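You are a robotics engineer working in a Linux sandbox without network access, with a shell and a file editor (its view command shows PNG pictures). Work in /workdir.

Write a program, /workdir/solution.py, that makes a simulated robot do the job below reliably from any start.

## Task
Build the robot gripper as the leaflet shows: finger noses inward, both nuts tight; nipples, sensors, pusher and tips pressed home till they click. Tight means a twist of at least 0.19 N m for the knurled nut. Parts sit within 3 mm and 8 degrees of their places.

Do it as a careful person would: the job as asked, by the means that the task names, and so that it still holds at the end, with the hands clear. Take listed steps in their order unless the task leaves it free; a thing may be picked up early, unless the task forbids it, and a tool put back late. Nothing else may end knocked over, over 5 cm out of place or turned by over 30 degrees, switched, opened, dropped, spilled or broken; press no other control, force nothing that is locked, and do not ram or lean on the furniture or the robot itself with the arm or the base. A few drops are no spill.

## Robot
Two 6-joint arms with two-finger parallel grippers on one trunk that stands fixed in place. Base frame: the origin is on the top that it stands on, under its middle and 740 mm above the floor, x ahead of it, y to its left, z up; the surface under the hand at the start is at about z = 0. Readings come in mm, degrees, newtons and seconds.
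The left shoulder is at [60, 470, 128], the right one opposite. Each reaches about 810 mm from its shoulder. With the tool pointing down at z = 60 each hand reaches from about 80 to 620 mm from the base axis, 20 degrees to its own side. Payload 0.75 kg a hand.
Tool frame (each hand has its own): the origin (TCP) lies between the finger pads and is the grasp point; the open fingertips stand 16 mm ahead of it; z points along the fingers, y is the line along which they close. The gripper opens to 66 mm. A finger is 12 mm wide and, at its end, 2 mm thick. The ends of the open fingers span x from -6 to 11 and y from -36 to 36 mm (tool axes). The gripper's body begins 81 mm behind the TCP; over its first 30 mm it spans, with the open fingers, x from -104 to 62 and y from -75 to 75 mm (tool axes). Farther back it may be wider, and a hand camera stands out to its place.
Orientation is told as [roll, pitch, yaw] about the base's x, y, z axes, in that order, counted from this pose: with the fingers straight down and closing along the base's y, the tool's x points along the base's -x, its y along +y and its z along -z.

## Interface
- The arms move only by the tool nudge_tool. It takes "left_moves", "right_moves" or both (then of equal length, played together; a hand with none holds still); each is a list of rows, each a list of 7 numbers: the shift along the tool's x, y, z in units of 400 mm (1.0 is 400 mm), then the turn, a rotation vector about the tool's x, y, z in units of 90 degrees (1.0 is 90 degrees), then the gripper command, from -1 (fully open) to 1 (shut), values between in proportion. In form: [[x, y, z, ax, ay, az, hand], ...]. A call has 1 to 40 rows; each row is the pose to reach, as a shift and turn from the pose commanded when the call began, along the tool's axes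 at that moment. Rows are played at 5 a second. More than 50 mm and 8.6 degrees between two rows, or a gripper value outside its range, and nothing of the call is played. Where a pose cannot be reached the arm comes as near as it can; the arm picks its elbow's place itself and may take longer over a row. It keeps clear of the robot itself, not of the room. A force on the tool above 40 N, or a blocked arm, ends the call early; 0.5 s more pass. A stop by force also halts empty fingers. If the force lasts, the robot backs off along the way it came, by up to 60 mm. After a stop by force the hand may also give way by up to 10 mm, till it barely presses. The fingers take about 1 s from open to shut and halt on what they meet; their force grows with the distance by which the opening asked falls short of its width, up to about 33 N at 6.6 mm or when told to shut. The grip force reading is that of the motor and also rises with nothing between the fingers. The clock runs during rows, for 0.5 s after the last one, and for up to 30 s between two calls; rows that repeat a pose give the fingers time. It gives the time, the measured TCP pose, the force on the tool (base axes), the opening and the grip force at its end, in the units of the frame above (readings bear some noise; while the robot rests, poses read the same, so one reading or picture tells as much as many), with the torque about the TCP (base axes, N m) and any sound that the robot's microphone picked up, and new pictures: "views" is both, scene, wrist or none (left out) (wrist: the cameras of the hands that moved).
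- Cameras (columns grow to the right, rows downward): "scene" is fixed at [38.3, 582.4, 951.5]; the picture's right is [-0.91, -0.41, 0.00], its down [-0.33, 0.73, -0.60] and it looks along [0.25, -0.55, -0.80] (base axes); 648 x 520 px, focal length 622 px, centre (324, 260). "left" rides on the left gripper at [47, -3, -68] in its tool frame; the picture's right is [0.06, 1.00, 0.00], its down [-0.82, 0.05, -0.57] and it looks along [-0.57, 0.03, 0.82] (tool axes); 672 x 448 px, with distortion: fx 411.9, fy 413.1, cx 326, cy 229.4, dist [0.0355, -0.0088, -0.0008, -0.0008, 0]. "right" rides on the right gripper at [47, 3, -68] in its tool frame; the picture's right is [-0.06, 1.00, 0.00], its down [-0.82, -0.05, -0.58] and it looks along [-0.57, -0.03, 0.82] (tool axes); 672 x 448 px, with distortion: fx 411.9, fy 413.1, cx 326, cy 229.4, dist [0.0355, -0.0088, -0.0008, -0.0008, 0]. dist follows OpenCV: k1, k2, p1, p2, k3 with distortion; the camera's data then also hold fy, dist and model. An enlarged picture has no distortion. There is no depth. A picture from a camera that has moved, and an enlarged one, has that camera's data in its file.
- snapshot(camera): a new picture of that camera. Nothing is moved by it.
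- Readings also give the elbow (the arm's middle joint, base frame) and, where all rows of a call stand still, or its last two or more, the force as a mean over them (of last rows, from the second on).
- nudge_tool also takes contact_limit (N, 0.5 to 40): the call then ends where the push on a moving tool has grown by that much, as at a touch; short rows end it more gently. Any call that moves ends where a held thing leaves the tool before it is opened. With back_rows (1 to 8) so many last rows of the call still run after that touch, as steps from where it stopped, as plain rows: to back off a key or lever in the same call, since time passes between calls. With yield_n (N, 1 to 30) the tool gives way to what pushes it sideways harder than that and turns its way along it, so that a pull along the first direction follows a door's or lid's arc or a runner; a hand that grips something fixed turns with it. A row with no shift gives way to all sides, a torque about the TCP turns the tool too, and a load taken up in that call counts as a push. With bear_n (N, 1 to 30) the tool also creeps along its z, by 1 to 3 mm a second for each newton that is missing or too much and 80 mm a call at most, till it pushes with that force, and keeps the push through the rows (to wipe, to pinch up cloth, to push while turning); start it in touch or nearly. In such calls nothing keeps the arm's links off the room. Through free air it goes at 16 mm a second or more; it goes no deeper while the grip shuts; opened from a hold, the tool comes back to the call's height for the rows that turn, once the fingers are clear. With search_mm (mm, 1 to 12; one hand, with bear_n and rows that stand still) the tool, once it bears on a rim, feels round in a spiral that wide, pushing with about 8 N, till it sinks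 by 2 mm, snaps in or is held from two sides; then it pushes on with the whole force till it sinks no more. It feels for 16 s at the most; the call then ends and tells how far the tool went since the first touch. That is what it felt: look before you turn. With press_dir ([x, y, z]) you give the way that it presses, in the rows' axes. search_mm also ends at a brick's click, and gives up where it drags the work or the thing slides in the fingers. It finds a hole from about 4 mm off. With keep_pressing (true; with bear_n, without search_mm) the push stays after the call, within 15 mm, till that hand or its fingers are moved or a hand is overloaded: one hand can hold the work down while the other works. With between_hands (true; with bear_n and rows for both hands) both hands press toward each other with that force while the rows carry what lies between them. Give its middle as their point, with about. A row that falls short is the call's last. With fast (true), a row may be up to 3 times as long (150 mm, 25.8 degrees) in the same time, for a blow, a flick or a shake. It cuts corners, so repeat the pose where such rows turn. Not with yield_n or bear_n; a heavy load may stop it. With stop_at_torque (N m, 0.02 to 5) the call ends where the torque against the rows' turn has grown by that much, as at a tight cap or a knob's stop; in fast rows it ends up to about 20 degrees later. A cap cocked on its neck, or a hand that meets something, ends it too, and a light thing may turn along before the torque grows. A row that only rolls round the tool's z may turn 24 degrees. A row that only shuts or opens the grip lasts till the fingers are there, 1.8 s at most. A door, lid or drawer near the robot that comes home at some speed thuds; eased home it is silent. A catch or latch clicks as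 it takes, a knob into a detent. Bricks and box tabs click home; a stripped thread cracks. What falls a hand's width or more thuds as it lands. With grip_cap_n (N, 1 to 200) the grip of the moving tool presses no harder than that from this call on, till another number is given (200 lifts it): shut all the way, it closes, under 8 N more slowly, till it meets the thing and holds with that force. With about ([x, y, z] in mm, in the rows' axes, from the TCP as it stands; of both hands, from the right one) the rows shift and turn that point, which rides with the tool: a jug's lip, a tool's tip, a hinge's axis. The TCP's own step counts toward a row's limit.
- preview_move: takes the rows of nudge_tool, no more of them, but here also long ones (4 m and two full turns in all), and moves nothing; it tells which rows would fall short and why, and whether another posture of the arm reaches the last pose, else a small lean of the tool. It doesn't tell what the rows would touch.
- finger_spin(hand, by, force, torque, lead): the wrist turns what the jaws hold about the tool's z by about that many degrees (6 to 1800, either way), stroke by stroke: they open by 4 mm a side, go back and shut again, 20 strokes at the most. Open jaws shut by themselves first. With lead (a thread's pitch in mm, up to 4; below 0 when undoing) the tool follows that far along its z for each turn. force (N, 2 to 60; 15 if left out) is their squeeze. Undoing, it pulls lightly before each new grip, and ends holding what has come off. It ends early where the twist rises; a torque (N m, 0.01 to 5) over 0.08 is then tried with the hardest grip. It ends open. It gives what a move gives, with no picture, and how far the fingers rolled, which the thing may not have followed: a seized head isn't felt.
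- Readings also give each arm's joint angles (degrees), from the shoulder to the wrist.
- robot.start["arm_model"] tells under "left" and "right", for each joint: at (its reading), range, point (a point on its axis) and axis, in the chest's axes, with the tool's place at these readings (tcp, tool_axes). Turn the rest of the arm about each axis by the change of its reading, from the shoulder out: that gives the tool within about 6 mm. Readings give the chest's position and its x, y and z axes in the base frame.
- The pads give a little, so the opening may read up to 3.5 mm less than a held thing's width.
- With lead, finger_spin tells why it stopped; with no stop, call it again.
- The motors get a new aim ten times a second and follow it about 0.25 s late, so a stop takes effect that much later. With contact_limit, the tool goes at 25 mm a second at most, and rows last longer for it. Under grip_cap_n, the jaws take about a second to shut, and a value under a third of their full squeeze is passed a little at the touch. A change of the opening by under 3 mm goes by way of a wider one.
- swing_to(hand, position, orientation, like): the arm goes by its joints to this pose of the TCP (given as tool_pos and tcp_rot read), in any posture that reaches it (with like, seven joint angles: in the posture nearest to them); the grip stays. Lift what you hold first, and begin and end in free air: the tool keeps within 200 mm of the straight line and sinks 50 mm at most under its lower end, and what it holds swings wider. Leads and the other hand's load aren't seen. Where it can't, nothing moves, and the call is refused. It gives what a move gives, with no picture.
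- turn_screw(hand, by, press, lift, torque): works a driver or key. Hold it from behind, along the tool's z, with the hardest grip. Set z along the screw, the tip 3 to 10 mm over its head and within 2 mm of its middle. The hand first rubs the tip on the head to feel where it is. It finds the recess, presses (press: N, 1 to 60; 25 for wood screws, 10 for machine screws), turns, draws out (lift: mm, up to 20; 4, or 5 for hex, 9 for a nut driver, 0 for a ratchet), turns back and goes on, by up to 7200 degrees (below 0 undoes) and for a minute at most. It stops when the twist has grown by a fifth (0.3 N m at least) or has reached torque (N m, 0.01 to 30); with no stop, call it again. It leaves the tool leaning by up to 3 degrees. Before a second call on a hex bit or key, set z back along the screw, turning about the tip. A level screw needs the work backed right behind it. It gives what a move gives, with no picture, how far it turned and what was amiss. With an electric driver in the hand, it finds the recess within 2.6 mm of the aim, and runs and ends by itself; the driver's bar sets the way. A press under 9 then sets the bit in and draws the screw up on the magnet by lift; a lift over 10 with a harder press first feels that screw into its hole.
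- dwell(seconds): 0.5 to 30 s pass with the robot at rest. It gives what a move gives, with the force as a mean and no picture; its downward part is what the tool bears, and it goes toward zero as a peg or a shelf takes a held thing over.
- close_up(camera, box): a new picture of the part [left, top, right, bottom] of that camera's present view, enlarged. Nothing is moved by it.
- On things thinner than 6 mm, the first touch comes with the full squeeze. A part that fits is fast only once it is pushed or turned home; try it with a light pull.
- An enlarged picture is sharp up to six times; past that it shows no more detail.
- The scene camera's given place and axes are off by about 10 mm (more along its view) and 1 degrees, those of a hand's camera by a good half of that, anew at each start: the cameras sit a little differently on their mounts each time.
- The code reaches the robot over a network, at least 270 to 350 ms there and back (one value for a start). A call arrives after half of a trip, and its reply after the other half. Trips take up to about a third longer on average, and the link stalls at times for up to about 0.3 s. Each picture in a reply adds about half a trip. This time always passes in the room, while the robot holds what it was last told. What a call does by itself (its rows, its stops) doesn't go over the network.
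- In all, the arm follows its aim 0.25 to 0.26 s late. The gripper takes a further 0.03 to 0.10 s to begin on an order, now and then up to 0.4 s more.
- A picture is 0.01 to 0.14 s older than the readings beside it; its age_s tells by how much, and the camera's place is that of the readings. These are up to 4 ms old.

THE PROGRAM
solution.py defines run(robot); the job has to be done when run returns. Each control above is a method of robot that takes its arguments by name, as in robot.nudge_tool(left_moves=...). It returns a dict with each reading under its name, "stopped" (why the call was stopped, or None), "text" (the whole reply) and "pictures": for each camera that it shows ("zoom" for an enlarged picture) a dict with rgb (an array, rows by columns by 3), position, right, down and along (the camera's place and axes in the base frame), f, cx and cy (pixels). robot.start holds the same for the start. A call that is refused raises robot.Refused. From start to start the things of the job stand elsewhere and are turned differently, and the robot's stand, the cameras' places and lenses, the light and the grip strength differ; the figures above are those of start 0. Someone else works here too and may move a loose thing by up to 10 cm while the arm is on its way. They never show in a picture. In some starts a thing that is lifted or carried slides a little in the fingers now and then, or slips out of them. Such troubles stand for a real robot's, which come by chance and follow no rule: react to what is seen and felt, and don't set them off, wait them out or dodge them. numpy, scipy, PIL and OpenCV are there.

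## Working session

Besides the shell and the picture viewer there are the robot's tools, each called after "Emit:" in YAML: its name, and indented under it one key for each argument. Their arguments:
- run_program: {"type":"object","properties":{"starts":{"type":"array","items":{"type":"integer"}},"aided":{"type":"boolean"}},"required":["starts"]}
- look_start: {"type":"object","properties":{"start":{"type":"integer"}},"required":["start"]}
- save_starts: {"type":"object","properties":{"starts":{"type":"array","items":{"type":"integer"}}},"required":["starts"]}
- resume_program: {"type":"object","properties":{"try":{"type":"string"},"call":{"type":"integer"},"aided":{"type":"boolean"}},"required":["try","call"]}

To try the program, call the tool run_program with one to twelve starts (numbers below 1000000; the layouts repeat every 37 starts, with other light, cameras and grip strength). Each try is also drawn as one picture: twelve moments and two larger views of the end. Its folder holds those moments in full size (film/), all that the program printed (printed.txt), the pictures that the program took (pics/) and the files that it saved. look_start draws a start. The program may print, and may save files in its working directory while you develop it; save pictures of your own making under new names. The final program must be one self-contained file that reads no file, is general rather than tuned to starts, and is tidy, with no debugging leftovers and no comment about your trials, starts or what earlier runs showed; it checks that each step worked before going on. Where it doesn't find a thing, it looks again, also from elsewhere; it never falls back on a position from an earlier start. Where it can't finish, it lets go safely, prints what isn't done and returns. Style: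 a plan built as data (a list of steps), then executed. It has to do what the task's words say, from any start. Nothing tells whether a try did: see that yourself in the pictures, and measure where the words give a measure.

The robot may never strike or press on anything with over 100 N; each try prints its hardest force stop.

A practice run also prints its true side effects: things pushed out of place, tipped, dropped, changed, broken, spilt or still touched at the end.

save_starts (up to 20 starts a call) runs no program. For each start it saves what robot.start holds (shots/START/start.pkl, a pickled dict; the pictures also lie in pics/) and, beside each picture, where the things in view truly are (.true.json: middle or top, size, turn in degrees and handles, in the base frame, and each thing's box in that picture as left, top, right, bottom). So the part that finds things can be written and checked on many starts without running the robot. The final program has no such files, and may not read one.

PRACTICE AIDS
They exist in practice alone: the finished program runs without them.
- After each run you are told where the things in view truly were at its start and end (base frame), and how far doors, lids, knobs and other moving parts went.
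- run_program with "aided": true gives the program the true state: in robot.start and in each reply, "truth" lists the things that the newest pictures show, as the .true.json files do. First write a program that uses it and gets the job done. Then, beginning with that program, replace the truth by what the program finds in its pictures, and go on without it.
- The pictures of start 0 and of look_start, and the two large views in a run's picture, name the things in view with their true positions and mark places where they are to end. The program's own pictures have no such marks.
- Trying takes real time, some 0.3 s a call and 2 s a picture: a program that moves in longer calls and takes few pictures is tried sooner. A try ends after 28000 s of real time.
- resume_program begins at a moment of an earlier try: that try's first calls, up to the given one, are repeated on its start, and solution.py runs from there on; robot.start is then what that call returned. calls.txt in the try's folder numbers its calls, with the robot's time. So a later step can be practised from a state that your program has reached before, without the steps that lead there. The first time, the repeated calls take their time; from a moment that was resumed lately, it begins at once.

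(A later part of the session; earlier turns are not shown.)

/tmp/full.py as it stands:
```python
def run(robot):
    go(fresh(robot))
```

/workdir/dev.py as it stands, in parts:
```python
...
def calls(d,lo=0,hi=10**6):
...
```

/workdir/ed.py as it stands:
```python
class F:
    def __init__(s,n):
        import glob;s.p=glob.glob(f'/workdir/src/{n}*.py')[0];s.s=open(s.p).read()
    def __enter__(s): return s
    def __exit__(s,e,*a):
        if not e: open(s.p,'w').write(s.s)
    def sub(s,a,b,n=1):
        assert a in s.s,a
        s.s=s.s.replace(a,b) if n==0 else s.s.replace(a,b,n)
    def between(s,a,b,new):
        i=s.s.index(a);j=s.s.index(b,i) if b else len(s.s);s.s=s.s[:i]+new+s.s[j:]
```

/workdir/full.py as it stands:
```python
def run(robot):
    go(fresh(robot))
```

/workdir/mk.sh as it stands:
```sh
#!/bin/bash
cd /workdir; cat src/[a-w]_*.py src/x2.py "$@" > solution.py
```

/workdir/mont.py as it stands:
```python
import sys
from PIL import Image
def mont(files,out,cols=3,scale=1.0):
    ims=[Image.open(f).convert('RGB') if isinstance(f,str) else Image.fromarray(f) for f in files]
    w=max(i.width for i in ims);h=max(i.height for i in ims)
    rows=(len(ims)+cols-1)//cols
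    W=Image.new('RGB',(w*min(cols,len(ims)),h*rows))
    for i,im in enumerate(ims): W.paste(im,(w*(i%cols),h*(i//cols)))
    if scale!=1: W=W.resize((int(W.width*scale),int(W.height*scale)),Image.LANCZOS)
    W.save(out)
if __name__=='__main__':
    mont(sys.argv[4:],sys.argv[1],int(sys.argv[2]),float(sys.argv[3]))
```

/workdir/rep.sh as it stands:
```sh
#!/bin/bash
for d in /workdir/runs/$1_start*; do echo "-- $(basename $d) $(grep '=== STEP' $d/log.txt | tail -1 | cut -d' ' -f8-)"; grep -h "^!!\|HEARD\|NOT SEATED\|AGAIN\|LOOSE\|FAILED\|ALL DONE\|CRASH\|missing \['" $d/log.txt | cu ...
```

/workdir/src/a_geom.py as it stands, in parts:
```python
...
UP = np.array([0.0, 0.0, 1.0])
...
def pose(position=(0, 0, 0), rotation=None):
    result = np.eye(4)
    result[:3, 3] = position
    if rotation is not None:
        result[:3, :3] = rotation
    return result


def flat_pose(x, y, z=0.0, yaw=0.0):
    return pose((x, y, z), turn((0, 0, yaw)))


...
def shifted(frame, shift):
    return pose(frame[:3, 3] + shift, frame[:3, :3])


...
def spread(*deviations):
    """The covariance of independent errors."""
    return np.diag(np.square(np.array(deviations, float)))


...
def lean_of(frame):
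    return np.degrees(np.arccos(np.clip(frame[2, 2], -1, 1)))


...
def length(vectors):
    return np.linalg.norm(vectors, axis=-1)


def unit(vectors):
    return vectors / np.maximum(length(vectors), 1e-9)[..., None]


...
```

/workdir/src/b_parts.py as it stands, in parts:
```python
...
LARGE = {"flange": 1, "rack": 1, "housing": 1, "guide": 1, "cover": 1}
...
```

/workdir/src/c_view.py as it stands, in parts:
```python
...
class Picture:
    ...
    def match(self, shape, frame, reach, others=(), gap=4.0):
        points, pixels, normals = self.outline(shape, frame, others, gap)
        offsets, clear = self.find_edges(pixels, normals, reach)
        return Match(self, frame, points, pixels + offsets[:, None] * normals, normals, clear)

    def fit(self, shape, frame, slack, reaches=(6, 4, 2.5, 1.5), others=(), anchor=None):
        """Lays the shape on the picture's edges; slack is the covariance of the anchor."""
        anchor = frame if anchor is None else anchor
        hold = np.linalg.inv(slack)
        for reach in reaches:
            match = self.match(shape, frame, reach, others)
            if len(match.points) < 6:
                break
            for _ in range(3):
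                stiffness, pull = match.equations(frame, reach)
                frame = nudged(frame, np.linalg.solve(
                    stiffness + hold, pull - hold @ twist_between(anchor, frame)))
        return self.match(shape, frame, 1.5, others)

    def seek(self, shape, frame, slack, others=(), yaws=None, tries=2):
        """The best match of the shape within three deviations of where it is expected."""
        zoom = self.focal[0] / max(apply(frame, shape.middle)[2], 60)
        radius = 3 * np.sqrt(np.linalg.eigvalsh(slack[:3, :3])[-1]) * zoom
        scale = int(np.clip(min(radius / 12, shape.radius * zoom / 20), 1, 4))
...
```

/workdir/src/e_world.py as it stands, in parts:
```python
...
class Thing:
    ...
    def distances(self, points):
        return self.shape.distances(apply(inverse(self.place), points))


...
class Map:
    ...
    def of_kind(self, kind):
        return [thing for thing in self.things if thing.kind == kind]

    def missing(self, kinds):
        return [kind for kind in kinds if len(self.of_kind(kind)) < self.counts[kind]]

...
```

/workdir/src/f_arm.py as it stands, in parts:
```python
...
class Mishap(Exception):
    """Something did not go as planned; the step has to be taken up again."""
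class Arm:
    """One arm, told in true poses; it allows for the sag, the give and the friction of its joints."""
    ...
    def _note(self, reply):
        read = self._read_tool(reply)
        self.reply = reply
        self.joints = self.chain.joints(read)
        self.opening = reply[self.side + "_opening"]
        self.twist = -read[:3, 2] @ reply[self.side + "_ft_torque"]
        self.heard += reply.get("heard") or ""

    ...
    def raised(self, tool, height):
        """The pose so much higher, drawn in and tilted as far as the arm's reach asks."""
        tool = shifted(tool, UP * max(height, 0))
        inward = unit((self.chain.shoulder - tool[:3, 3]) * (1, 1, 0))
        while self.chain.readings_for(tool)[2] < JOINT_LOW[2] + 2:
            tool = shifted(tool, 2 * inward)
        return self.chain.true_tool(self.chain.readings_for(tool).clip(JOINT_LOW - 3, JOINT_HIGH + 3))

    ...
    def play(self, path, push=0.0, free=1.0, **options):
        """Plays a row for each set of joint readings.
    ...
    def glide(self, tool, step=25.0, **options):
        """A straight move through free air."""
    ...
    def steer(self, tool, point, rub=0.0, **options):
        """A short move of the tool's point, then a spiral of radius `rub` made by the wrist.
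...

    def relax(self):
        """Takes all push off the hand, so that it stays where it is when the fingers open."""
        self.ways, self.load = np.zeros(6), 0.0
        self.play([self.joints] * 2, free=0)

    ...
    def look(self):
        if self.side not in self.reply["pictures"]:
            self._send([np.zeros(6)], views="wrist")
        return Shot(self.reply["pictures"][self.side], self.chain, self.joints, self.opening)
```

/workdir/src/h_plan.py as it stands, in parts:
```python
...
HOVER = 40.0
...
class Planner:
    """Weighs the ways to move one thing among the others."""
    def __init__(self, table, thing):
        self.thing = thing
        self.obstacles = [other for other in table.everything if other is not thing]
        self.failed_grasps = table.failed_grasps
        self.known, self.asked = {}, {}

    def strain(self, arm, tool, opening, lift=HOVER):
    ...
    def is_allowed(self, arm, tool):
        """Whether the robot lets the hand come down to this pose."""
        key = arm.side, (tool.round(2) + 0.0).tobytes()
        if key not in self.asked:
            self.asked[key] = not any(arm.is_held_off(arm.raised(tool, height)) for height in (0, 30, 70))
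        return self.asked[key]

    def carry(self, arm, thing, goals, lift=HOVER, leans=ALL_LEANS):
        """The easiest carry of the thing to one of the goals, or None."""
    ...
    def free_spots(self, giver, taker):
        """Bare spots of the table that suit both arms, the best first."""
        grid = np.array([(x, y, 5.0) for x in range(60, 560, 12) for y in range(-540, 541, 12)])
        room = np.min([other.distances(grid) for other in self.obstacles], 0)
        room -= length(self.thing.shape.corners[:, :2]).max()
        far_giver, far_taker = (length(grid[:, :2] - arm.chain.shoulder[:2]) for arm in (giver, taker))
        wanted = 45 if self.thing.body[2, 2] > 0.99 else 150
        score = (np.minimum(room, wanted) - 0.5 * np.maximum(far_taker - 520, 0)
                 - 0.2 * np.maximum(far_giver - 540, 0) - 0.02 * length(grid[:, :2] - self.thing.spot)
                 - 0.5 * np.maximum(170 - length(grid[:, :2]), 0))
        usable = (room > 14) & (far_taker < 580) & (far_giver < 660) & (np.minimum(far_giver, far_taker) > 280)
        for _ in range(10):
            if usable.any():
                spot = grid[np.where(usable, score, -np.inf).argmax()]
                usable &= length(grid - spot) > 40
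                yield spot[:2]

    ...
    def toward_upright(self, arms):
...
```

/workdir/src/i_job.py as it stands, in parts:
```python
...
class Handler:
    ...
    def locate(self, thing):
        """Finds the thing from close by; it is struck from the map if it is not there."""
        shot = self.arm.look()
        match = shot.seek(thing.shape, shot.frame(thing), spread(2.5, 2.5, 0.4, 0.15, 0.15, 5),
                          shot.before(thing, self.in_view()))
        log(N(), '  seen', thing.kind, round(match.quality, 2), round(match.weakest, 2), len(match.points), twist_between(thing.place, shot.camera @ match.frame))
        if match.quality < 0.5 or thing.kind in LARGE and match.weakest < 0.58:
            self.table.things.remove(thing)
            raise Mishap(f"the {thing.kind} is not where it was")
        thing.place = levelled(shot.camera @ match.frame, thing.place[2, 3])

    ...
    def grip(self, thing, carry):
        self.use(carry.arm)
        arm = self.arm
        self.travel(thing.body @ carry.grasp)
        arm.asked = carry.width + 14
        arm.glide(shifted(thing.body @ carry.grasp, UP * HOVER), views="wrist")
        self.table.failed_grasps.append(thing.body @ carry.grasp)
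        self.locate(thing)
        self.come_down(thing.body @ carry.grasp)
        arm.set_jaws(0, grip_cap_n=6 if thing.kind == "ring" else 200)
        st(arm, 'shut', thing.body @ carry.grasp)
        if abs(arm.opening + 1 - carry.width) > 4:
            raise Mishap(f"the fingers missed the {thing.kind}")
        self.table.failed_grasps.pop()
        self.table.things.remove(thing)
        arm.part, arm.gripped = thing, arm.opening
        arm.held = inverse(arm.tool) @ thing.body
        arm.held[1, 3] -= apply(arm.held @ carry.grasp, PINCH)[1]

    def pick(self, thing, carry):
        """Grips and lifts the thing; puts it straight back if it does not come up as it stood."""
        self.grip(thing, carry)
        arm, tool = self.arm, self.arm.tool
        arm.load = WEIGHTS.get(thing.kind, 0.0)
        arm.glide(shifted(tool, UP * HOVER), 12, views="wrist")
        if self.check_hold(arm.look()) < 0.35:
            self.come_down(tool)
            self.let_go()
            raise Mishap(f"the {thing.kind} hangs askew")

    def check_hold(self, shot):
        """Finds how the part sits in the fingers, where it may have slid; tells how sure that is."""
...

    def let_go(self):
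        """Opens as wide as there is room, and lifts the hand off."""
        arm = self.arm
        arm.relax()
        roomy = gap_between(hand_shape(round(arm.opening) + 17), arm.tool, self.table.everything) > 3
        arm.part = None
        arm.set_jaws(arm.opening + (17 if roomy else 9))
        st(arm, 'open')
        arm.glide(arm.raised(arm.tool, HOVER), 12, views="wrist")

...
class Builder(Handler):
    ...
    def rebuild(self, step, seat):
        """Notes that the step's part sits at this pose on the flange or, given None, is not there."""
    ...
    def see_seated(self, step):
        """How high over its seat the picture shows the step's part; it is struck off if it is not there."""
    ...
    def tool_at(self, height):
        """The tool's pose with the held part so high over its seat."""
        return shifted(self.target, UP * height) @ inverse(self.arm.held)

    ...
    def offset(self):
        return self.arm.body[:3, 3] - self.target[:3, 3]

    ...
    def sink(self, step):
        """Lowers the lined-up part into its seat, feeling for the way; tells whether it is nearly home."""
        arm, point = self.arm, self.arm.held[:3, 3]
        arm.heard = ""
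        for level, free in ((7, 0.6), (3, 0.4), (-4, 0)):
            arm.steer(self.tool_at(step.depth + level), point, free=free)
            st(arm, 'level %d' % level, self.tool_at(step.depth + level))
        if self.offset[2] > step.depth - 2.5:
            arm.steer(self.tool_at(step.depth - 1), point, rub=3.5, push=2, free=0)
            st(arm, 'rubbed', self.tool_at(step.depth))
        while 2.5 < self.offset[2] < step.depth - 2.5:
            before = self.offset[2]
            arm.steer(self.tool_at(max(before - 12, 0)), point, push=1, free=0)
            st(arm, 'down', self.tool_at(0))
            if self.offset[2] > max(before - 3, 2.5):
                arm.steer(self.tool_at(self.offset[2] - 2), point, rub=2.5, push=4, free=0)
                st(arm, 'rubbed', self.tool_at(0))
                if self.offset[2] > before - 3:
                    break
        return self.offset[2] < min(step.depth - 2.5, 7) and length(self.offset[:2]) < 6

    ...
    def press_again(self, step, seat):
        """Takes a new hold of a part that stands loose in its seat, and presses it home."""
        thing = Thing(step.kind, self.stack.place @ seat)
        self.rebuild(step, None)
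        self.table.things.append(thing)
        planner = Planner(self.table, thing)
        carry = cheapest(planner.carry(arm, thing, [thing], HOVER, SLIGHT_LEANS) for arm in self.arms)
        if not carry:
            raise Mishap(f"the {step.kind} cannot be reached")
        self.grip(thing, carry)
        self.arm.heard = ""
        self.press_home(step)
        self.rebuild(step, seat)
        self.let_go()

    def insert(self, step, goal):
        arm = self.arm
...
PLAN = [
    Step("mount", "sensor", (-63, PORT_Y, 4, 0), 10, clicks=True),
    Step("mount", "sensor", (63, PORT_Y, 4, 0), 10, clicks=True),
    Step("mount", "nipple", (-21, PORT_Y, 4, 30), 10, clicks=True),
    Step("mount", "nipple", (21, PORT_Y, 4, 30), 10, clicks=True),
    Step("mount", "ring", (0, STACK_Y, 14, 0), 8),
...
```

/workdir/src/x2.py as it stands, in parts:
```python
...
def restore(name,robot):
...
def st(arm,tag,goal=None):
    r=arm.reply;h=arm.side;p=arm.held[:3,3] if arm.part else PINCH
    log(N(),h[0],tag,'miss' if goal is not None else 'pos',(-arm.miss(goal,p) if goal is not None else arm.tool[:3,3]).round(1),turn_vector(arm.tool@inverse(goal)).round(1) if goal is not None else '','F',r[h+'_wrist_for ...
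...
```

```bash
cd /workdir && cp -r src src_old3 && grep -n "def seek" -A32 src/c_view.py && python3 - <<'E'
from ed import F
with F('f_') as f:
    f.sub('''        """The pose so much higher, drawn in and tilted as far as the arm's reach asks."""
        tool = shifted(tool, UP * max(height, 0))
        inward = unit((self.chain.shoulder - tool[:3, 3]) * (1, 1, 0))
''','''        """The pose so much higher; it slants off the arm's mount, and draws in and tilts as the reach asks."""
        height, inward = max(height, 0), (self.chain.shoulder - tool[:3, 3]) * (1, 1, 0)
        tool = shifted(tool, UP * height - unit(inward) * np.clip(165 - length(inward), 0, 0.6 * height))
''')
    f.sub("tool = shifted(tool, 2 * inward)","tool = shifted(tool, 2 * unit(inward))")
    f.sub('''    def relax(self):
        """Takes all push off the hand, so that it stays where it is when the fingers open."""
        self.ways, self.load = np.zeros(6), 0.0
        self.play([self.joints] * 2, free=0)''','''    def relax(self, push):
        """Takes all but this push off the hand, so that it stays where it is when the fingers open."""
        self.ways, self.load = np.zeros(6), 0.0
        self.play([self.joints] * 2, push, free=0)''')
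with F('h_') as f:
    f.sub('''        self.failed_grasps = table.failed_grasps
''','''        self.failed_grasps = table.failed_grasps
        self.landmarks = np.array([fixture.spot for fixture in table.fixtures])
''')
    f.sub("for height in (0, 30, 70))","for height in (0, 20, 45, 75))")
    f.sub('''        """Bare spots of the table that suit both arms, the best first."""
        grid = np.array([(x, y, 5.0) for x in range(60, 560, 12) for y in range(-540, 541, 12)])
        room = np.min([other.distances(grid) for other in self.obstacles], 0)
''','''        """Bare spots that suit both arms, the best first; the table is sure to reach as far as its fixtures."""
        low, high = self.landmarks.min(0) + 50, self.landmarks.max(0) - 50
        grid = np.array([(x, y, 5.0) for x in np.arange(low[0], high[0], 12) for y in np.arange(low[1], high[1], 12)])
        inside = np.minimum(grid[:, :2] - low, high - grid[:, :2]).min(1)
        room = np.min([other.distances(grid) for other in self.obstacles] + [inside + 90], 0)
''')
with F('i_') as f:
    f.sub("if match.quality < 0.5 or thing.kind in LARGE","if match.quality < 0.4 or thing.kind in LARGE")
    f.sub('arm.glide(shifted(thing.body @ carry.grasp, UP * HOVER), views="wrist")','arm.glide(arm.raised(thing.body @ carry.grasp, HOVER), views="wrist")')
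    f.sub('arm.glide(shifted(tool, UP * HOVER), 12, views="wrist")','arm.glide(arm.raised(tool, HOVER), 12, views="wrist")')
    f.sub('''        self.grip(thing, carry)
        self.arm.heard = ""
''','''        carry.arm.heard = ""
        self.grip(thing, carry)
''')
    f.sub('''    def let_go(self):''','''    def let_go(self, push=0.0):''')
    f.sub("arm.relax()","arm.relax(push)")
    f.sub('''        self.rebuild(step, seat)
        self.let_go()

''','''        self.rebuild(step, seat)
        self.let_go(1.5)

''')
    f.sub('''        self.let_go()
        height = self.see_seated(step)''','''        self.let_go(1.5 * step.clicks)
        height = self.see_seated(step)''')
    f.sub('''        if self.offset[2] > step.depth - 2.5:
            arm.steer(self.tool_at(step.depth - 1), point, rub=3.5, push=2, free=0)
            st(arm, 'rubbed', self.tool_at(step.depth))
''','''        for _ in range(3):
            if self.offset[2] > step.depth - 1.2 and length(self.offset[:2]) > 2:
                arm.steer(self.tool_at(step.depth + 2), point, free=0)
                st(arm, 'recentred', self.tool_at(step.depth + 2))
            if self.offset[2] > step.depth - 2.5:
                arm.steer(self.tool_at(min(self.offset[2], step.depth) - 1), point, rub=3.5, push=2, free=0)
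                st(arm, 'rubbed', self.tool_at(step.depth))
            if self.offset[2] > step.depth - 1.2:
                break
''')
E
```

```text
177:    def seek(self, shape, frame, slack, others=(), yaws=None, tries=2):
178-        """The best match of the shape within three deviations of where it is expected."""
179-        zoom = self.focal[0] / max(apply(frame, shape.middle)[2], 60)
180-        radius = 3 * np.sqrt(np.linalg.eigvalsh(slack[:3, :3])[-1]) * zoom
181-        scale = int(np.clip(min(radius / 12, shape.radius * zoom / 20), 1, 4))
182-        step = np.degrees((2 + 2 * scale) / (shape.radius * zoom))
183-        span = min(2.5 * np.sqrt(slack[5, 5]), 180) if yaws is None else yaws / 2
184-        count = 0 if shape.is_round else round(span / step)
185-        guesses = []
186-        for yaw in np.arange(-count, count + 1) * step:
187-            turned = frame @ flat_pose(0, 0, 0, yaw)
188-            guesses += [(score, turned, shift)
189-                        for score, shift in self.likely_shifts(shape, turned, radius, scale, others, 2)]
190-        best = self.fit(shape, frame, slack, (3, 2, 1.5), others)
191-        for _, turned, shift in sorted(guesses, key=lambda guess: -guess[0])[:tries]:
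192-            reaches = (12, 8, 5, 3, 2, 1.5)[4 - scale:]
193-            match = self.fit(shape, self.swung(turned, shape.middle, shift), slack, reaches, others, turned)
194-            best = max(best, match, key=lambda option: option.evidence)
195-        return best
196-
197-
198-@dataclass
199-class Match:
200-    """Edge points of a shape laid at a frame, each paired with an edge of the picture."""
201-    picture: Picture
202-    frame: np.ndarray
203-    points: np.ndarray
204-    found: np.ndarray
205-    normals: np.ndarray
206-    clear: np.ndarray
207-
208-    def errors(self, frame):
209-        pixels = self.picture.project(apply(frame, self.points))
```

```bash
cd /workdir && python3 - <<'E'
from ed import F
with F('i_') as f:
    f.sub('''        for _ in range(3):
            if self.offset[2] > step.depth - 1.2 and length(self.offset[:2]) > 2:
                arm.steer(self.tool_at(step.depth + 2), point, free=0)
                st(arm, 'recentred', self.tool_at(step.depth + 2))
            if self.offset[2] > step.depth - 2.5:
                arm.steer(self.tool_at(min(self.offset[2], step.depth) - 1), point, rub=3.5, push=2, free=0)
                st(arm, 'rubbed', self.tool_at(step.depth))
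            if self.offset[2] > step.depth - 1.2:
                break
''','''        if self.offset[2] > step.depth - 1 and length(self.offset[:2]) > 2:
            arm.steer(self.tool_at(step.depth + 2), point, free=0)
            st(arm, 'recentred', self.tool_at(step.depth + 2))
        for attempt in range(3):
            entered = max(step.depth - self.offset[2], 0)
            if entered < 2.5 and (entered > 1 or not attempt):
                arm.steer(self.tool_at(step.depth - entered - 1), point, rub=3.5, push=2, free=0)
                st(arm, 'rubbed', self.tool_at(step.depth))
''')
    f.sub('''        match = max((shot.fit(shape, frame @ pose(UP * height), spread(0.3, 0.3, 1.5, 0.3, 0.3, 2), others=others)
                     for height in (0, 3, 6)), key=lambda option: option.quality)
''','''        match = max((shot.fit(shape, frame @ pose(UP * height), spread(0.3, 0.3, 1.5, 0.3, 0.3, 2), others=others)
                     for height in (0, 3, 6)), key=lambda option: option.quality)
        if match.quality < 0.5:
            match = shot.seek(shape, frame, spread(1.5, 1.5, 0.7, 1, 1, 3), others)
''')
    f.sub('''            self.check_hold(arm.look())
            if not step.clicks''','''            self.check_hold(arm.look())
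            if self.offset[2] < -7 and step.base == "finger":
                bases = [other for other in self.done if other.kind == step.base]
                self.rebuild(min(bases, key=lambda base: abs(base.seat[0] - step.seat[0])), None)
                raise Mishap(f"the {step.base} has come off")
            if not step.clicks''')
    f.sub('''            if not self.table.missing(kinds):
                return

''','''            if not self.table.missing(kinds):
                return
        self.vain_searches += 1

''')
    f.sub('''        self.arm = arms[0]
''','''        self.arm = arms[0]
        self.vain_searches = 0
''')
    f.sub("if tries[step] > 14:","if tries[step] > 14 or builder.vain_searches > 3:")
E
./mk.sh full.py; grep -n "def fit" -A22 src/c_view.py | head -40; python3 - <<'E'
from dev import *
b=restore('/workdir/runs/045_start13/e955.pkl',None)
print([(f.kind,f.spot) for f in b.table.fixtures])
for s in (11,5,7,8,10,12,19):
    import glob
    b=restore(sorted(glob.glob(f'/workdir/runs/045_start{s}/s*.pkl'))[0],None);print(b.table.fixtures[-1].spot,end=' ')
E
```

```text
163:    def fit(self, shape, frame, slack, reaches=(6, 4, 2.5, 1.5), others=(), anchor=None):
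164-        """Lays the shape on the picture's edges; slack is the covariance of the anchor."""
165-        anchor = frame if anchor is None else anchor
166-        hold = np.linalg.inv(slack)
167-        for reach in reaches:
168-            match = self.match(shape, frame, reach, others)
169-            if len(match.points) < 6:
170-                break
171-            for _ in range(3):
172-                stiffness, pull = match.equations(frame, reach)
173-                frame = nudged(frame, np.linalg.solve(
174-                    stiffness + hold, pull - hold @ twist_between(anchor, frame)))
175-        return self.match(shape, frame, 1.5, others)
176-
177-    def seek(self, shape, frame, slack, others=(), yaws=None, tries=2):
178-        """The best match of the shape within three deviations of where it is expected."""
179-        zoom = self.focal[0] / max(apply(frame, shape.middle)[2], 60)
180-        radius = 3 * np.sqrt(np.linalg.eigvalsh(slack[:3, :3])[-1]) * zoom
181-        scale = int(np.clip(min(radius / 12, shape.radius * zoom / 20), 1, 4))
182-        step = np.degrees((2 + 2 * scale) / (shape.radius * zoom))
183-        span = min(2.5 * np.sqrt(slack[5, 5]), 180) if yaws is None else yaws / 2
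184-        count = 0 if shape.is_round else round(span / step)
185-        guesses = []
[('trunk', array([0., 0.])), ('mount', array([ 60., 470.])), ('mount', array([  60., -470.])), ('leaflet', array([503.9,  79.4]))]
[555.29 210.89] [516.76  38.43] [531.49 -70.08] [563.67 117.58] [487.47  24.56] [562.58 108.09] [473.93 110.24] 
```

```bash
cd /workdir && sed -n 40,80p dev.py; ls runs/045_start11/*.pkl | head -20 | xargs -n1 basename | tr '\n' ' '; python3 - <<'E'
from dev import *
b=restore('/workdir/runs/045_start13/e955.pkl',None)
step=PLAN[21];b.rebuild(step,flat_pose(*step.seat))
n,name,k,r=calls('045_start13',955,955)[0];b.arm._note(r)
import builtins
log=print
print(b.see_seated(step))
Arm.is_held_off=lambda s,t:False
import time
for run,st_,kind in (('045_start11','s192','nipple'),('045_start11','s195','nipple')):
    b=restore(f'/workdir/runs/{run}/{st_}.pkl',None)
    for th in b.table.of_kind(kind):
        if lean_of(th.body)>10:
            t=time.time();c=Planner(b.table,th).toward_upright(b.arms);print(run,th.spot,c.arm.side,c.goal.spot,lean_of(c.goal.body),c.cost,time.time()-t)
E
```

```text
        if c[0]>=lo:
            for p in c[3]['pictures'].values():
                if np.ndim(p['rgb'])<3: p['rgb']=cv2.imdecode(p['rgb'],1)
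            out.append(c)
class Replay:
    def __init__(s,d,start): s.c=calls(d,0,70);s.i=0;s.start=pickle.load(open(f'/workdir/shots/{start}/start.pkl','rb'));s.Refused=KeyError
    def __getattr__(s,name):
        def call(**k):
            n,nm,kk,r=s.c[s.i];s.i+=1;assert nm==name,(n,nm,name);return r
        return call
def shots_of(d,b,lo=0,hi=10**6):
    out={}
    for n,name,k,r in calls(d,lo,hi):
        for a in b.arms:
            if a.side in r['pictures'] and a.side+'_tool_pos' in r:
                a._note(r);out[n]=a.look()
    return out
log=print
calls.pkl e144.pkl e195.pkl e208.pkl e234.pkl e292.pkl e349.pkl e406.pkl e463.pkl e520.pkl e577.pkl e634.pkl e691.pkl e748.pkl e805.pkl e862.pkl m185.pkl m73.pkl m91.pkl s100.pkl 0   stack 0.63 0.57 806 [ 0.01  0.01  0.32 -0.15 -0.07  0.01]
0   seated tip 0.92 131 [ 0.24 -1.46 -0.13  0.6   1.52  0.05]
-0.12701754378358032
045_start11 [167.64  -2.85] left [458. 408.] 0.0 10.136481481427126 0.7687091827392578
```

Emit:
run_program:
  starts: [7,11,14,15,16,17,18,1,6]
  aided: true

```text
start 7: the program ran to its end; ended at 1600 s after 836 calls; force stops 0; side effects: none; picture: runs/046_start7/film.png
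truly, at the start (base frame, mm): gripper flange middle [202.0, -85.0, 37.0], turned 124.0 degrees; dowel pin middle [376.0, -20.0, 15.0], turned 171.0 degrees; dowel pin middle [90.0, -359.0, 15.0], turned -82.0 degrees; orange cushion ring middle [279.0, -484.0, 5.0], turned 140.0 degrees; yellow housing middle [138.0, 212.0, 12.0], turned 152.0 degrees; piston middle [432.0, -411.0, 24.0], turned 85.0 degrees; blue guide plate middle [311.0, 157.0, 7.0], turned -100.0 degrees; jaw slide middle [121.0, -241.0, 18.0], turned 88.0 degrees; jaw slide middle [393.0, -86.0, 18.0], turned 168.0 degrees; black cover plate middle [427.0, 123.0, 5.0], turned 62.0 degrees; gripper finger middle [331.0, -71.0, 24.0], turned -100.0 degrees; gripper finger middle [371.0, -311.0, 24.0], turned 21.0 degrees; brass hose nipple middle [627.0, -319.0, 17.0], turned -88.0 degrees; brass hose nipple middle [347.0, -442.0, 17.0], turned 100.0 degrees; green sensor middle [458.0, -307.0, 18.0], turned -49.0 degrees; green sensor middle [237.0, -459.0, 18.0], turned 178.0 degrees
truly, at the end (base frame, mm): gripper flange middle [199.0, -90.0, 37.0], turned 124.0 degrees; yellow housing middle [181.0, -102.0, 26.0], turned 124.0 degrees; piston middle [181.0, -102.0, 48.0], turned 142.0 degrees; blue guide plate middle [181.0, -102.0, 45.0], turned -56.0 degrees; jaw slide middle [199.0, -129.0, 60.0], turned 124.0 degrees; jaw slide middle [162.0, -75.0, 60.0], turned -56.0 degrees; black cover plate middle [181.0, -102.0, 56.0], turned 124.0 degrees; gripper finger middle [196.0, -126.0, 86.0], turned 124.0 degrees; gripper finger middle [165.0, -79.0, 86.0], turned -56.0 degrees; brass hose nipple middle [213.0, -55.0, 21.0], turned 64.0 degrees; brass hose nipple middle [237.0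, -90.0, 21.0], turned -176.0 degrees; green sensor middle [260.0, -124.0, 22.0], turned 41.0 degrees; green sensor middle [190.0, -20.0, 22.0], turned -120.0 degrees; knurled nut middle [139.0, -41.0, 70.0], turned 64.0 degrees; knurled nut middle [222.0, -164.0, 70.0], turned 147.0 degrees; white pusher middle [181.0, -102.0, 72.0], turned -86.0 degrees

start 11: the program ran to its end; ended at 1983 s after 1109 calls; force stops 0; side effects: none; picture: runs/046_start11/film.png
truly, at the start (base frame, mm): gripper flange middle [347.0, 121.0, 37.0], turned -90.0 degrees; dowel pin middle [455.0, -128.0, 15.0], turned -171.0 degrees; dowel pin middle [427.0, -65.0, 15.0], turned -158.0 degrees; orange cushion ring middle [304.0, -250.0, 5.0], turned -43.0 degrees; yellow housing middle [149.0, 255.0, 12.0], turned -117.0 degrees; piston middle [365.0, -195.0, 24.0], turned -180.0 degrees; blue guide plate middle [355.0, 364.0, 7.0], turned -96.0 degrees; jaw slide middle [237.0, 86.0, 18.0], turned -104.0 degrees; jaw slide middle [259.0, -370.0, 18.0], turned 91.0 degrees; black cover plate middle [452.0, 225.0, 5.0], turned -79.0 degrees; gripper finger middle [188.0, -159.0, 24.0], turned -127.0 degrees; gripper finger middle [585.0, -256.0, 24.0], turned 168.0 degrees; brass hose nipple middle [359.0, -295.0, 17.0], turned 122.0 degrees; brass hose nipple middle [104.0, -203.0, 17.0], turned 159.0 degrees; green sensor middle [271.0, 202.0, 18.0], turned 168.0 degrees; green sensor middle [431.0, 29.0, 18.0], turned -98.0 degrees
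truly, at the end (base frame, mm): gripper flange middle [337.0, 127.0, 37.0], turned -93.0 degrees; yellow housing middle [358.0, 127.0, 26.0], turned -93.0 degrees; blue guide plate middle [358.0, 127.0, 45.0], turned -93.0 degrees; black cover plate middle [358.0, 126.0, 56.0], turned 87.0 degrees; gripper finger middle [359.0, 155.0, 86.0], turned -94.0 degrees; gripper finger middle [357.0, 98.0, 86.0], turned 86.0 degrees; brass hose nipple middle [306.0, 150.0, 21.0], turned 147.0 degrees; brass hose nipple middle [304.0, 108.0, 21.0], turned -93.0 degrees; green sensor middle [309.0, 192.0, 22.0], turned 135.0 degrees; green sensor middle [302.0, 66.0, 22.0], turned -99.0 degrees; knurled nut middle [355.0, 52.0, 70.0], turned -123.0 degrees; knurled nut middle [363.0, 200.0, 70.0], turned 78.0 degrees; white pusher middle [358.0, 126.0, 72.0], turned -80.0 degrees; red finger tip middle [359.0, 148.0, 112.0], turned -118.0 degrees; red finger tip middle [357.0, 106.0, 112.0], turned 29.0 degrees; pin holder middle [290.0, -95.0, 8.0], turned -90.0 degrees
mount nipple: the nipple is not where it was

start 14: the program ran to its end; ended at 1721 s after 930 calls; force stops 0; side effects: none; picture: runs/046_start14/film.png
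truly, at the start (base frame, mm): gripper flange middle [376.0, 104.0, 37.0], turned -43.0 degrees; dowel pin middle [353.0, -76.0, 15.0], turned 107.0 degrees; orange cushion ring middle [209.0, -345.0, 5.0], turned -153.0 degrees; yellow housing middle [82.0, 252.0, 12.0], turned 93.0 degrees; piston middle [221.0, -293.0, 24.0], turned 90.0 degrees; blue guide plate middle [330.0, 331.0, 7.0], turned 51.0 degrees; jaw slide middle [350.0, -326.0, 18.0], turned -104.0 degrees; jaw slide middle [202.0, 155.0, 18.0], turned -87.0 degrees; black cover plate middle [473.0, 381.0, 5.0], turned -77.0 degrees; gripper finger middle [592.0, -265.0, 24.0], turned -79.0 degrees; gripper finger middle [408.0, -98.0, 24.0], turned -174.0 degrees; brass hose nipple middle [199.0, -15.0, 17.0], turned 165.0 degrees; brass hose nipple middle [511.0, 98.0, 17.0], turned -30.0 degrees; green sensor middle [448.0, -44.0, 18.0], turned -169.0 degrees; green sensor middle [444.0, -252.0, 18.0], turned 62.0 degrees; knurled nut middle [115.0, -45.0, 9.0], turned 128.0 degrees
truly, at the end (base frame, mm): gripper flange middle [370.0, 113.0, 37.0], turned -40.0 degrees; yellow housing middle [384.0, 131.0, 26.0], turned 139.0 degrees; blue guide plate middle [384.0, 130.0, 45.0], turned -40.0 degrees; jaw slide middle [358.0, 152.0, 60.0], turned -40.0 degrees; black cover plate middle [384.0, 130.0, 56.0], turned -40.0 degrees; gripper finger middle [406.0, 112.0, 86.0], turned 139.0 degrees; gripper finger middle [362.0, 149.0, 86.0], turned -40.0 degrees; brass hose nipple middle [366.0, 75.0, 21.0], turned 140.0 degrees; brass hose nipple middle [334.0, 103.0, 21.0], turned 20.0 degrees; green sensor middle [302.0, 130.0, 22.0], turned -133.0 degrees; green sensor middle [397.0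, 48.0, 22.0], turned 34.0 degrees; knurled nut middle [441.0, 82.0, 70.0], turned -169.0 degrees; knurled nut middle [328.0, 178.0, 70.0], turned 72.0 degrees; red finger tip middle [400.0, 117.0, 112.0], turned 18.0 degrees; red finger tip middle [368.0, 145.0, 112.0], turned -53.0 degrees; pin holder middle [290.0, -95.0, 8.0], turned -90.0 degrees

start 15: the program ran to its end; ended at 1367 s after 725 calls; force stops 0; side effects: none; picture: runs/046_start15/film.png
truly, at the start (base frame, mm): gripper flange middle [243.0, 39.0, 37.0], turned 6.0 degrees; dowel pin middle [398.0, -420.0, 15.0], turned 108.0 degrees; dowel pin middle [314.0, -54.0, 15.0], turned -37.0 degrees; orange cushion ring middle [455.0, -375.0, 5.0], turned 171.0 degrees; yellow housing middle [171.0, 306.0, 12.0], turned -152.0 degrees; piston middle [210.0, -295.0, 24.0], turned 129.0 degrees; blue guide plate middle [317.0, 286.0, 7.0], turned -99.0 degrees; jaw slide middle [433.0, -24.0, 18.0], turned -81.0 degrees; jaw slide middle [285.0, -260.0, 18.0], turned -105.0 degrees; black cover plate middle [424.0, 197.0, 5.0], turned 68.0 degrees; gripper finger middle [473.0, -303.0, 24.0], turned 72.0 degrees; gripper finger middle [425.0, 72.0, 24.0], turned -79.0 degrees; brass hose nipple middle [361.0, -97.0, 17.0], turned -85.0 degrees; brass hose nipple middle [217.0, 129.0, 17.0], turned 40.0 degrees; green sensor middle [377.0, -273.0, 18.0], turned 115.0 degrees; green sensor middle [315.0, 136.0, 18.0], turned -118.0 degrees
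truly, at the end (base frame, mm): gripper flange middle [238.0, 48.0, 37.0], turned 5.0 degrees; yellow housing middle [237.0, 71.0, 26.0], turned -175.0 degrees; blue guide plate middle [236.0, 70.0, 45.0], turned 5.0 degrees; jaw slide middle [203.0, 67.0, 60.0], turned 5.0 degrees; jaw slide middle [269.0, 73.0, 60.0], turned 5.0 degrees; black cover plate middle [236.0, 70.0, 56.0], turned -175.0 degrees; gripper finger middle [264.0, 72.0, 86.0], turned -176.0 degrees; gripper finger middle [208.0, 67.0, 86.0], turned 5.0 degrees; brass hose nipple middle [220.0, 14.0, 21.0], turned 65.0 degrees; green sensor middle [304.0, 22.0, 22.0], turned 165.0 degrees; green sensor middle [178.0, 11.0, 22.0], turned -107.0 degrees; knurled nut middle [163.0, 63.0, 70.0], turned 54.0 degrees; knurled nut middle [310.0, 77.0, 70.0], turned -117.0 degrees; white pusher middle [236.0, 70.0, 72.0], turned 176.0 degrees; red finger tip middle [256.0, 72.0, 112.0], turned 113.0 degrees; red finger tip middle [215.0, 67.0, 112.0], turned 132.0 degrees

start 16: the program ran to its end; ended at 1748 s after 885 calls; force stops 0; side effects: none; picture: runs/046_start16/film.png
truly, at the start (base frame, mm): gripper flange middle [255.0, 161.0, 37.0], turned 111.0 degrees; dowel pin middle [422.0, -250.0, 15.0], turned 99.0 degrees; dowel pin middle [112.0, 2.0, 15.0], turned 40.0 degrees; orange cushion ring middle [458.0, -129.0, 5.0], turned 138.0 degrees; yellow housing middle [447.0, 98.0, 12.0], turned -86.0 degrees; piston middle [378.0, 20.0, 24.0], turned -145.0 degrees; blue guide plate middle [280.0, 437.0, 7.0], turned -124.0 degrees; jaw slide middle [327.0, -196.0, 18.0], turned -154.0 degrees; jaw slide middle [145.0, -149.0, 18.0], turned 133.0 degrees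; black cover plate middle [411.0, 372.0, 5.0], turned 87.0 degrees; gripper finger middle [438.0, -76.0, 24.0], turned -152.0 degrees; gripper finger middle [536.0, -160.0, 24.0], turned 85.0 degrees; brass hose nipple middle [250.0, -334.0, 17.0], turned 124.0 degrees; brass hose nipple middle [323.0, -6.0, 17.0], turned -81.0 degrees; green sensor middle [246.0, -245.0, 18.0], turned 0.0 degrees; green sensor middle [403.0, -28.0, 18.0], turned 126.0 degrees
truly, at the end (base frame, mm): gripper flange middle [250.0, 169.0, 37.0], turned 110.0 degrees; yellow housing middle [229.0, 163.0, 26.0], turned -70.0 degrees; blue guide plate middle [230.0, 162.0, 45.0], turned 110.0 degrees; jaw slide middle [218.0, 193.0, 60.0], turned -70.0 degrees; black cover plate middle [229.0, 163.0, 56.0], turned 110.0 degrees; gripper finger middle [240.0, 136.0, 86.0], turned 109.0 degrees; gripper finger middle [220.0, 189.0, 86.0], turned -70.0 degrees; brass hose nipple middle [273.0, 200.0, 21.0], turned -130.0 degrees; brass hose nipple middle [287.0, 161.0, 21.0], turned -10.0 degrees; green sensor middle [259.0, 240.0, 22.0], turned -25.0 degrees; green sensor middle [302.0, 121.0, 22.0], turned 70.0 degrees; knurled nut middle [204.0, 232.0, 70.0], turned 81.0 degrees; knurled nut middle [255.0, 92.0, 70.0], turned 104.0 degrees; white pusher middle [229.0, 162.0, 72.0], turned -26.0 degrees; red finger tip middle [237.0, 143.0, 112.0], turned -104.0 degrees; red finger tip middle [222.0, 182.0, 112.0], turned -90.0 degrees
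mount ring: the ring is not where it was

start 17: the program ran to its end; ended at 330 s after 171 calls; force stops 0; side effects: gripper ring is still touched; picture: runs/046_start17/film.png
truly, at the start (base frame, mm): gripper flange middle [277.0, 15.0, 37.0], turned 50.0 degrees; dowel pin middle [421.0, 5.0, 15.0], turned 68.0 degrees; dowel pin middle [469.0, -183.0, 15.0], turned 26.0 degrees; orange cushion ring middle [481.0, 17.0, 5.0], turned -5.0 degrees; yellow housing middle [134.0, 213.0, 12.0], turned -145.0 degrees; piston middle [296.0, -348.0, 24.0], turned 166.0 degrees; blue guide plate middle [331.0, 288.0, 7.0], turned -112.0 degrees; jaw slide middle [419.0, 86.0, 18.0], turned -80.0 degrees; jaw slide middle [168.0, -189.0, 18.0], turned -146.0 degrees; black cover plate middle [519.0, 301.0, 5.0], turned -155.0 degrees; gripper finger middle [523.0, -326.0, 24.0], turned -175.0 degrees; gripper finger middle [396.0, -232.0, 24.0], turned 87.0 degrees; brass hose nipple middle [357.0, -179.0, 17.0], turned -51.0 degrees; brass hose nipple middle [225.0, -311.0, 17.0], turned -41.0 degrees; green sensor middle [213.0, -236.0, 18.0], turned 162.0 degrees; green sensor middle [408.0, -82.0, 18.0], turned -123.0 degrees
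truly, at the end (base frame, mm): gripper flange middle [276.0, 14.0, 37.0], turned 50.0 degrees; dowel pin middle [421.0, 5.0, 15.0], turned 68.0 degrees; orange cushion ring middle [480.0, 17.0, 189.0], turned -4.0 degrees; yellow housing middle [134.0, 213.0, 12.0], turned -145.0 degrees; piston middle [296.0, -348.0, 24.0], turned 166.0 degrees; blue guide plate middle [331.0, 288.0, 7.0], turned -112.0 degrees; jaw slide middle [419.0, 86.0, 18.0], turned -80.0 degrees; jaw slide middle [168.0, -189.0, 18.0], turned -146.0 degrees; black cover plate middle [519.0, 301.0, 5.0], turned -155.0 degrees; gripper finger middle [523.0, -326.0, 24.0], turned -175.0 degrees; gripper finger middle [396.0, -232.0, 24.0], turned 87.0 degrees; brass hose nipple middle [287.0, -23.0, 21.0], turned 49.0 degrees; brass hose nipple middle [314.0, 9.0, 21.0], turned 169.0 degrees; green sensor middle [341.0, 41.0, 22.0], turned -84.0 degrees; green sensor middle [260.0, -55.0, 22.0], turned -152.0 degrees; knurled nut middle [586.0, -355.0, 9.0], turned 27.0 degrees
mount ring: a move was refused (it found no way there; nothing moved)
mount ring: a move was refused (it found no way there; nothing moved)
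mount ring: a move was refused (it found no way there; nothing moved)
mount ring: a move was refused (it found no way there; nothing moved)
mount ring: a move was refused (it found no way there; nothing moved)
mount ring: a move was refused (it found no way there; nothing moved)
mount ring: a move was refused (it found no way there; nothing moved)
mount ring: a move was refused (it found no way there; nothing moved)
mount ring: a move was refused (it found no way there; nothing moved)
mount ring: a move was refused (it found no way there; nothing moved)
mount ring: a move was refused (it found no way there; nothing moved)
mount ring: a move was refused (it found no way there; nothing moved)
mount ring: a move was refused (it found no way there; nothing moved)
mount ring: a move was refused (it found no way there; nothing moved)

start 18: the program ran to its end; ended at 1524 s after 768 calls; force stops 0; side effects: none; picture: runs/046_start18/film.png
truly, at the start (base frame, mm): gripper flange middle [303.0, -1.0, 37.0], turned -93.0 degrees; dowel pin middle [613.0, -380.0, 15.0], turned -152.0 degrees; orange cushion ring middle [122.0, -71.0, 5.0], turned -88.0 degrees; yellow housing middle [488.0, 393.0, 12.0], turned -139.0 degrees; piston middle [248.0, -427.0, 24.0], turned 80.0 degrees; blue guide plate middle [351.0, 208.0, 7.0], turned -64.0 degrees; jaw slide middle [202.0, 119.0, 18.0], turned -140.0 degrees; jaw slide middle [414.0, -233.0, 18.0], turned -2.0 degrees; black cover plate middle [470.0, 155.0, 5.0], turned 96.0 degrees; gripper finger middle [629.0, -315.0, 24.0], turned 159.0 degrees; gripper finger middle [472.0, -136.0, 24.0], turned 140.0 degrees; brass hose nipple middle [387.0, -110.0, 17.0], turned 53.0 degrees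; brass hose nipple middle [327.0, -404.0, 17.0], turned -3.0 degrees; green sensor middle [549.0, -280.0, 18.0], turned -99.0 degrees; green sensor middle [395.0, 75.0, 18.0], turned 44.0 degrees; knurled nut middle [143.0, -345.0, 9.0], turned -166.0 degrees
truly, at the end (base frame, mm): gripper flange middle [295.0, -4.0, 37.0], turned -95.0 degrees; yellow housing middle [316.0, -7.0, 26.0], turned -95.0 degrees; blue guide plate middle [316.0, -6.0, 45.0], turned 85.0 degrees; jaw slide middle [319.0, 27.0, 60.0], turned -95.0 degrees; black cover plate middle [317.0, -7.0, 56.0], turned 85.0 degrees; gripper finger middle [314.0, -34.0, 86.0], turned 85.0 degrees; gripper finger middle [319.0, 22.0, 86.0], turned -95.0 degrees; brass hose nipple middle [265.0, 20.0, 21.0], turned 85.0 degrees; brass hose nipple middle [261.0, -22.0, 21.0], turned 25.0 degrees; green sensor middle [257.0, -64.0, 22.0], turned -168.0 degrees; green sensor middle [268.0, 61.0, 22.0], turned 56.0 degrees; knurled nut middle [310.0, -80.0, 70.0], turned 161.0 degrees; knurled nut middle [323.0, 68.0, 70.0], turned -87.0 degrees; white pusher middle [316.0, -7.0, 72.0], turned -41.0 degrees; red finger tip middle [319.0, 14.0, 112.0], turned 49.0 degrees; red finger tip middle [315.0, -27.0, 112.0], turned -154.0 degrees

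start 1: the program ran to its end; ended at 1867 s after 915 calls; force stops 0; side effects: none; picture: runs/046_start1/film.png
truly, at the start (base frame, mm): gripper flange middle [364.0, 141.0, 37.0], turned -81.0 degrees; dowel pin middle [224.0, -345.0, 15.0], turned 19.0 degrees; dowel pin middle [507.0, -287.0, 15.0], turned -9.0 degrees; orange cushion ring middle [468.0, 14.0, 5.0], turned 8.0 degrees; yellow housing middle [181.0, 148.0, 12.0], turned 92.0 degrees; piston middle [149.0, -13.0, 24.0], turned -124.0 degrees; blue guide plate middle [400.0, 382.0, 7.0], turned 85.0 degrees; jaw slide middle [449.0, -67.0, 18.0], turned -15.0 degrees; jaw slide middle [309.0, 7.0, 18.0], turned 31.0 degrees; black cover plate middle [233.0, 342.0, 5.0], turned -163.0 degrees; gripper finger middle [339.0, -202.0, 24.0], turned 5.0 degrees; gripper finger middle [468.0, 160.0, 24.0], turned -161.0 degrees; brass hose nipple middle [580.0, -210.0, 17.0], turned -66.0 degrees; brass hose nipple middle [186.0, -143.0, 17.0], turned -65.0 degrees; green sensor middle [554.0, -116.0, 18.0], turned -51.0 degrees; green sensor middle [255.0, 102.0, 18.0], turned 158.0 degrees
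truly, at the end (base frame, mm): gripper flange middle [355.0, 146.0, 37.0], turned -80.0 degrees; yellow housing middle [377.0, 150.0, 26.0], turned 100.0 degrees; piston middle [377.0, 150.0, 48.0], turned -81.0 degrees; blue guide plate middle [378.0, 150.0, 45.0], turned 100.0 degrees; jaw slide middle [384.0, 117.0, 60.0], turned 99.0 degrees; jaw slide middle [371.0, 183.0, 60.0], turned 100.0 degrees; black cover plate middle [377.0, 150.0, 56.0], turned 100.0 degrees; gripper finger middle [383.0, 122.0, 86.0], turned 99.0 degrees; gripper finger middle [372.0, 178.0, 86.0], turned -80.0 degrees; brass hose nipple middle [328.0, 119.0, 21.0], turned 40.0 degrees; brass hose nipple middle [320.0, 161.0, 21.0], turned -140.0 degrees; green sensor middle [335.0, 78.0, 22.0], turned -25.0 degrees; green sensor middle [313.0, 202.0, 22.0], turned -164.0 degrees; knurled nut middle [390.0, 77.0, 70.0], turned 0.0 degrees; knurled nut middle [364.0, 222.0, 70.0], turned -132.0 degrees; white pusher middle [377.0, 150.0, 72.0], turned -20.0 degrees
mount nut: the part slipped out of the fingers

start 6: the program ran to its end; ended at 1817 s after 957 calls; force stops 0; side effects: none; picture: runs/046_start6/film.png
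truly, at the start (base frame, mm): gripper flange middle [309.0, 82.0, 37.0], turned -17.0 degrees; dowel pin middle [489.0, -115.0, 15.0], turned -143.0 degrees; dowel pin middle [365.0, -82.0, 15.0], turned -104.0 degrees; orange cushion ring middle [140.0, -310.0, 5.0], turned -83.0 degrees; yellow housing middle [43.0, 278.0, 12.0], turned 44.0 degrees; piston middle [153.0, 46.0, 24.0], turned -102.0 degrees; blue guide plate middle [341.0, 445.0, 7.0], turned 118.0 degrees; jaw slide middle [245.0, -427.0, 18.0], turned 9.0 degrees; jaw slide middle [364.0, -30.0, 18.0], turned 11.0 degrees; black cover plate middle [347.0, 234.0, 5.0], turned 152.0 degrees; gripper finger middle [160.0, -229.0, 24.0], turned -148.0 degrees; gripper finger middle [583.0, -145.0, 24.0], turned 119.0 degrees; brass hose nipple middle [205.0, -300.0, 17.0], turned 136.0 degrees; brass hose nipple middle [451.0, 97.0, 17.0], turned -21.0 degrees; green sensor middle [339.0, -137.0, 18.0], turned 169.0 degrees; green sensor middle [303.0, -43.0, 18.0], turned 160.0 degrees
truly, at the end (base frame, mm): gripper flange middle [306.0, 84.0, 37.0], turned -17.0 degrees; yellow housing middle [312.0, 106.0, 26.0], turned 162.0 degrees; blue guide plate middle [313.0, 105.0, 45.0], turned 164.0 degrees; jaw slide middle [345.0, 97.0, 60.0], turned 164.0 degrees; jaw slide middle [282.0, 115.0, 60.0], turned -17.0 degrees; black cover plate middle [313.0, 105.0, 56.0], turned 163.0 degrees; gripper finger middle [286.0, 114.0, 86.0], turned -17.0 degrees; gripper finger middle [341.0, 98.0, 86.0], turned 164.0 degrees; brass hose nipple middle [317.0, 48.0, 21.0], turned 103.0 degrees; brass hose nipple middle [277.0, 60.0, 21.0], turned 103.0 degrees; green sensor middle [357.0, 35.0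, 22.0], turned 125.0 degrees; green sensor middle [236.0, 72.0, 22.0], turned 177.0 degrees; knurled nut middle [383.0, 84.0, 70.0], turned -142.0 degrees; knurled nut middle [242.0, 127.0, 70.0], turned -120.0 degrees; white pusher middle [312.0, 105.0, 72.0], turned -176.0 degrees; red finger tip middle [293.0, 112.0, 112.0], turned -119.0 degrees
```

```bash
cd /workdir; sort -k2 -n /tmp/mem.log | tail -1; ./rep.sh 046 110 6 | grep -v "refused"; grep -h TIGHT runs/046_start*/log.txt | awk '{print $3}' | tr '\n' ' '; awk '/STEP 4 /{f=1} f' runs/046_start17/log.txt | cut -c1-170 | head -8; python3 - <<'E'
from dev import *
for n,name,k,r in calls('046_start17',170,171):
    print(n,name,r['left_tool_pos'],r['left_tcp_rot'],r['left_joint angles'],r['right_tool_pos'],r['right_joint angles'])
E
tail -3 runs/046_start17/calls.txt | cut -c1-400
```

```text
19:23:40 2534 11.76
-- 046_start1 call 884 t 1797.6
NOT SEATED [-1.9 -3.74 9.78]
!! 609 the part slipped out of the fingers [ 382.41 -268.75 64.4 ] 1223.6
NOT SEATED [-0.73 -2.89 7.68]
NOT SEATED [1.24 1.29 7.19]
ALL DONE []
-- 046_start11 call 1087 t 1939.1
!! 119 the nipple is not where it was [ 100.2 -202. 67.58] 220.5
NOT SEATED [-0.31 -1.08 2.1 ]
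NOT SEATED [-0.78 -2.33 7.49]
ALL DONE []
-- 046_start14 call 905 t 1667.2
ALL DONE []
-- 046_start15 call 701 t 1314.9
NOT SEATED [ 4.58 -0.86 15.3 ]
ALL DONE []
-- 046_start16 call 860 t 1692.2
!! 193 the ring is not where it was [135.82 104.97 57.12] 387.6
LOOSE 6.502572136826032
ALL DONE []
-- 046_start17 call 156 t 309.2
-- 046_start18 call 745 t 1475.4
NOT SEATED [-0.33 -1.32 3.55]
ALL DONE []
-- 046_start6 call 933 t 1768.6
ALL DONE []
-- 046_start7 call 813 t 1551.3
NOT SEATED [-1.56 2.08 8.35]
ALL DONE []
0.29 0.3 0.34 0.31 0.27 0.29 0.31 0.31 0.29 0.29 0.26 0.26 0.27 0.29 0.3 0.28 === STEP 4 mount ring try 1 call 139 t 276.9
## 147 ring 0 [478. 16.] left [398. 204.] cost 10.1 lean 24 joints [ -43. 46. 63. -16. 51. -141.] [-39. 41. 72. 2. 91. 5.]
151 seen ring 0.91 0.9 93 [-0.99 0.6 -0.44 -0.02 -0.01 3.44]
153 l at part miss [-1.2 -0.9 -1.5] [ 0. 0.2 -0.2] F [2.1, -1.4, 2.5] open 39.9
154 l shut miss [-0.9 -1.3 -1.6] [ 0.1 0. -0.3] F [-0.3, 1.7, 3.6] open 25.2
155 held 0.95 113 [ 0.08 -0.38 -0.61 -2.22 -0.52 0. ]
!! 156 a move was refused (it found no way there; nothing moved) [473.95 22.86 198.27] 309.2
=== STEP 4 mount ring try 2 call 156 t 309.2
154 304.9 s nudge_tool
155 306.8 s nudge_tool
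156 309.2 s nudge_tool
```

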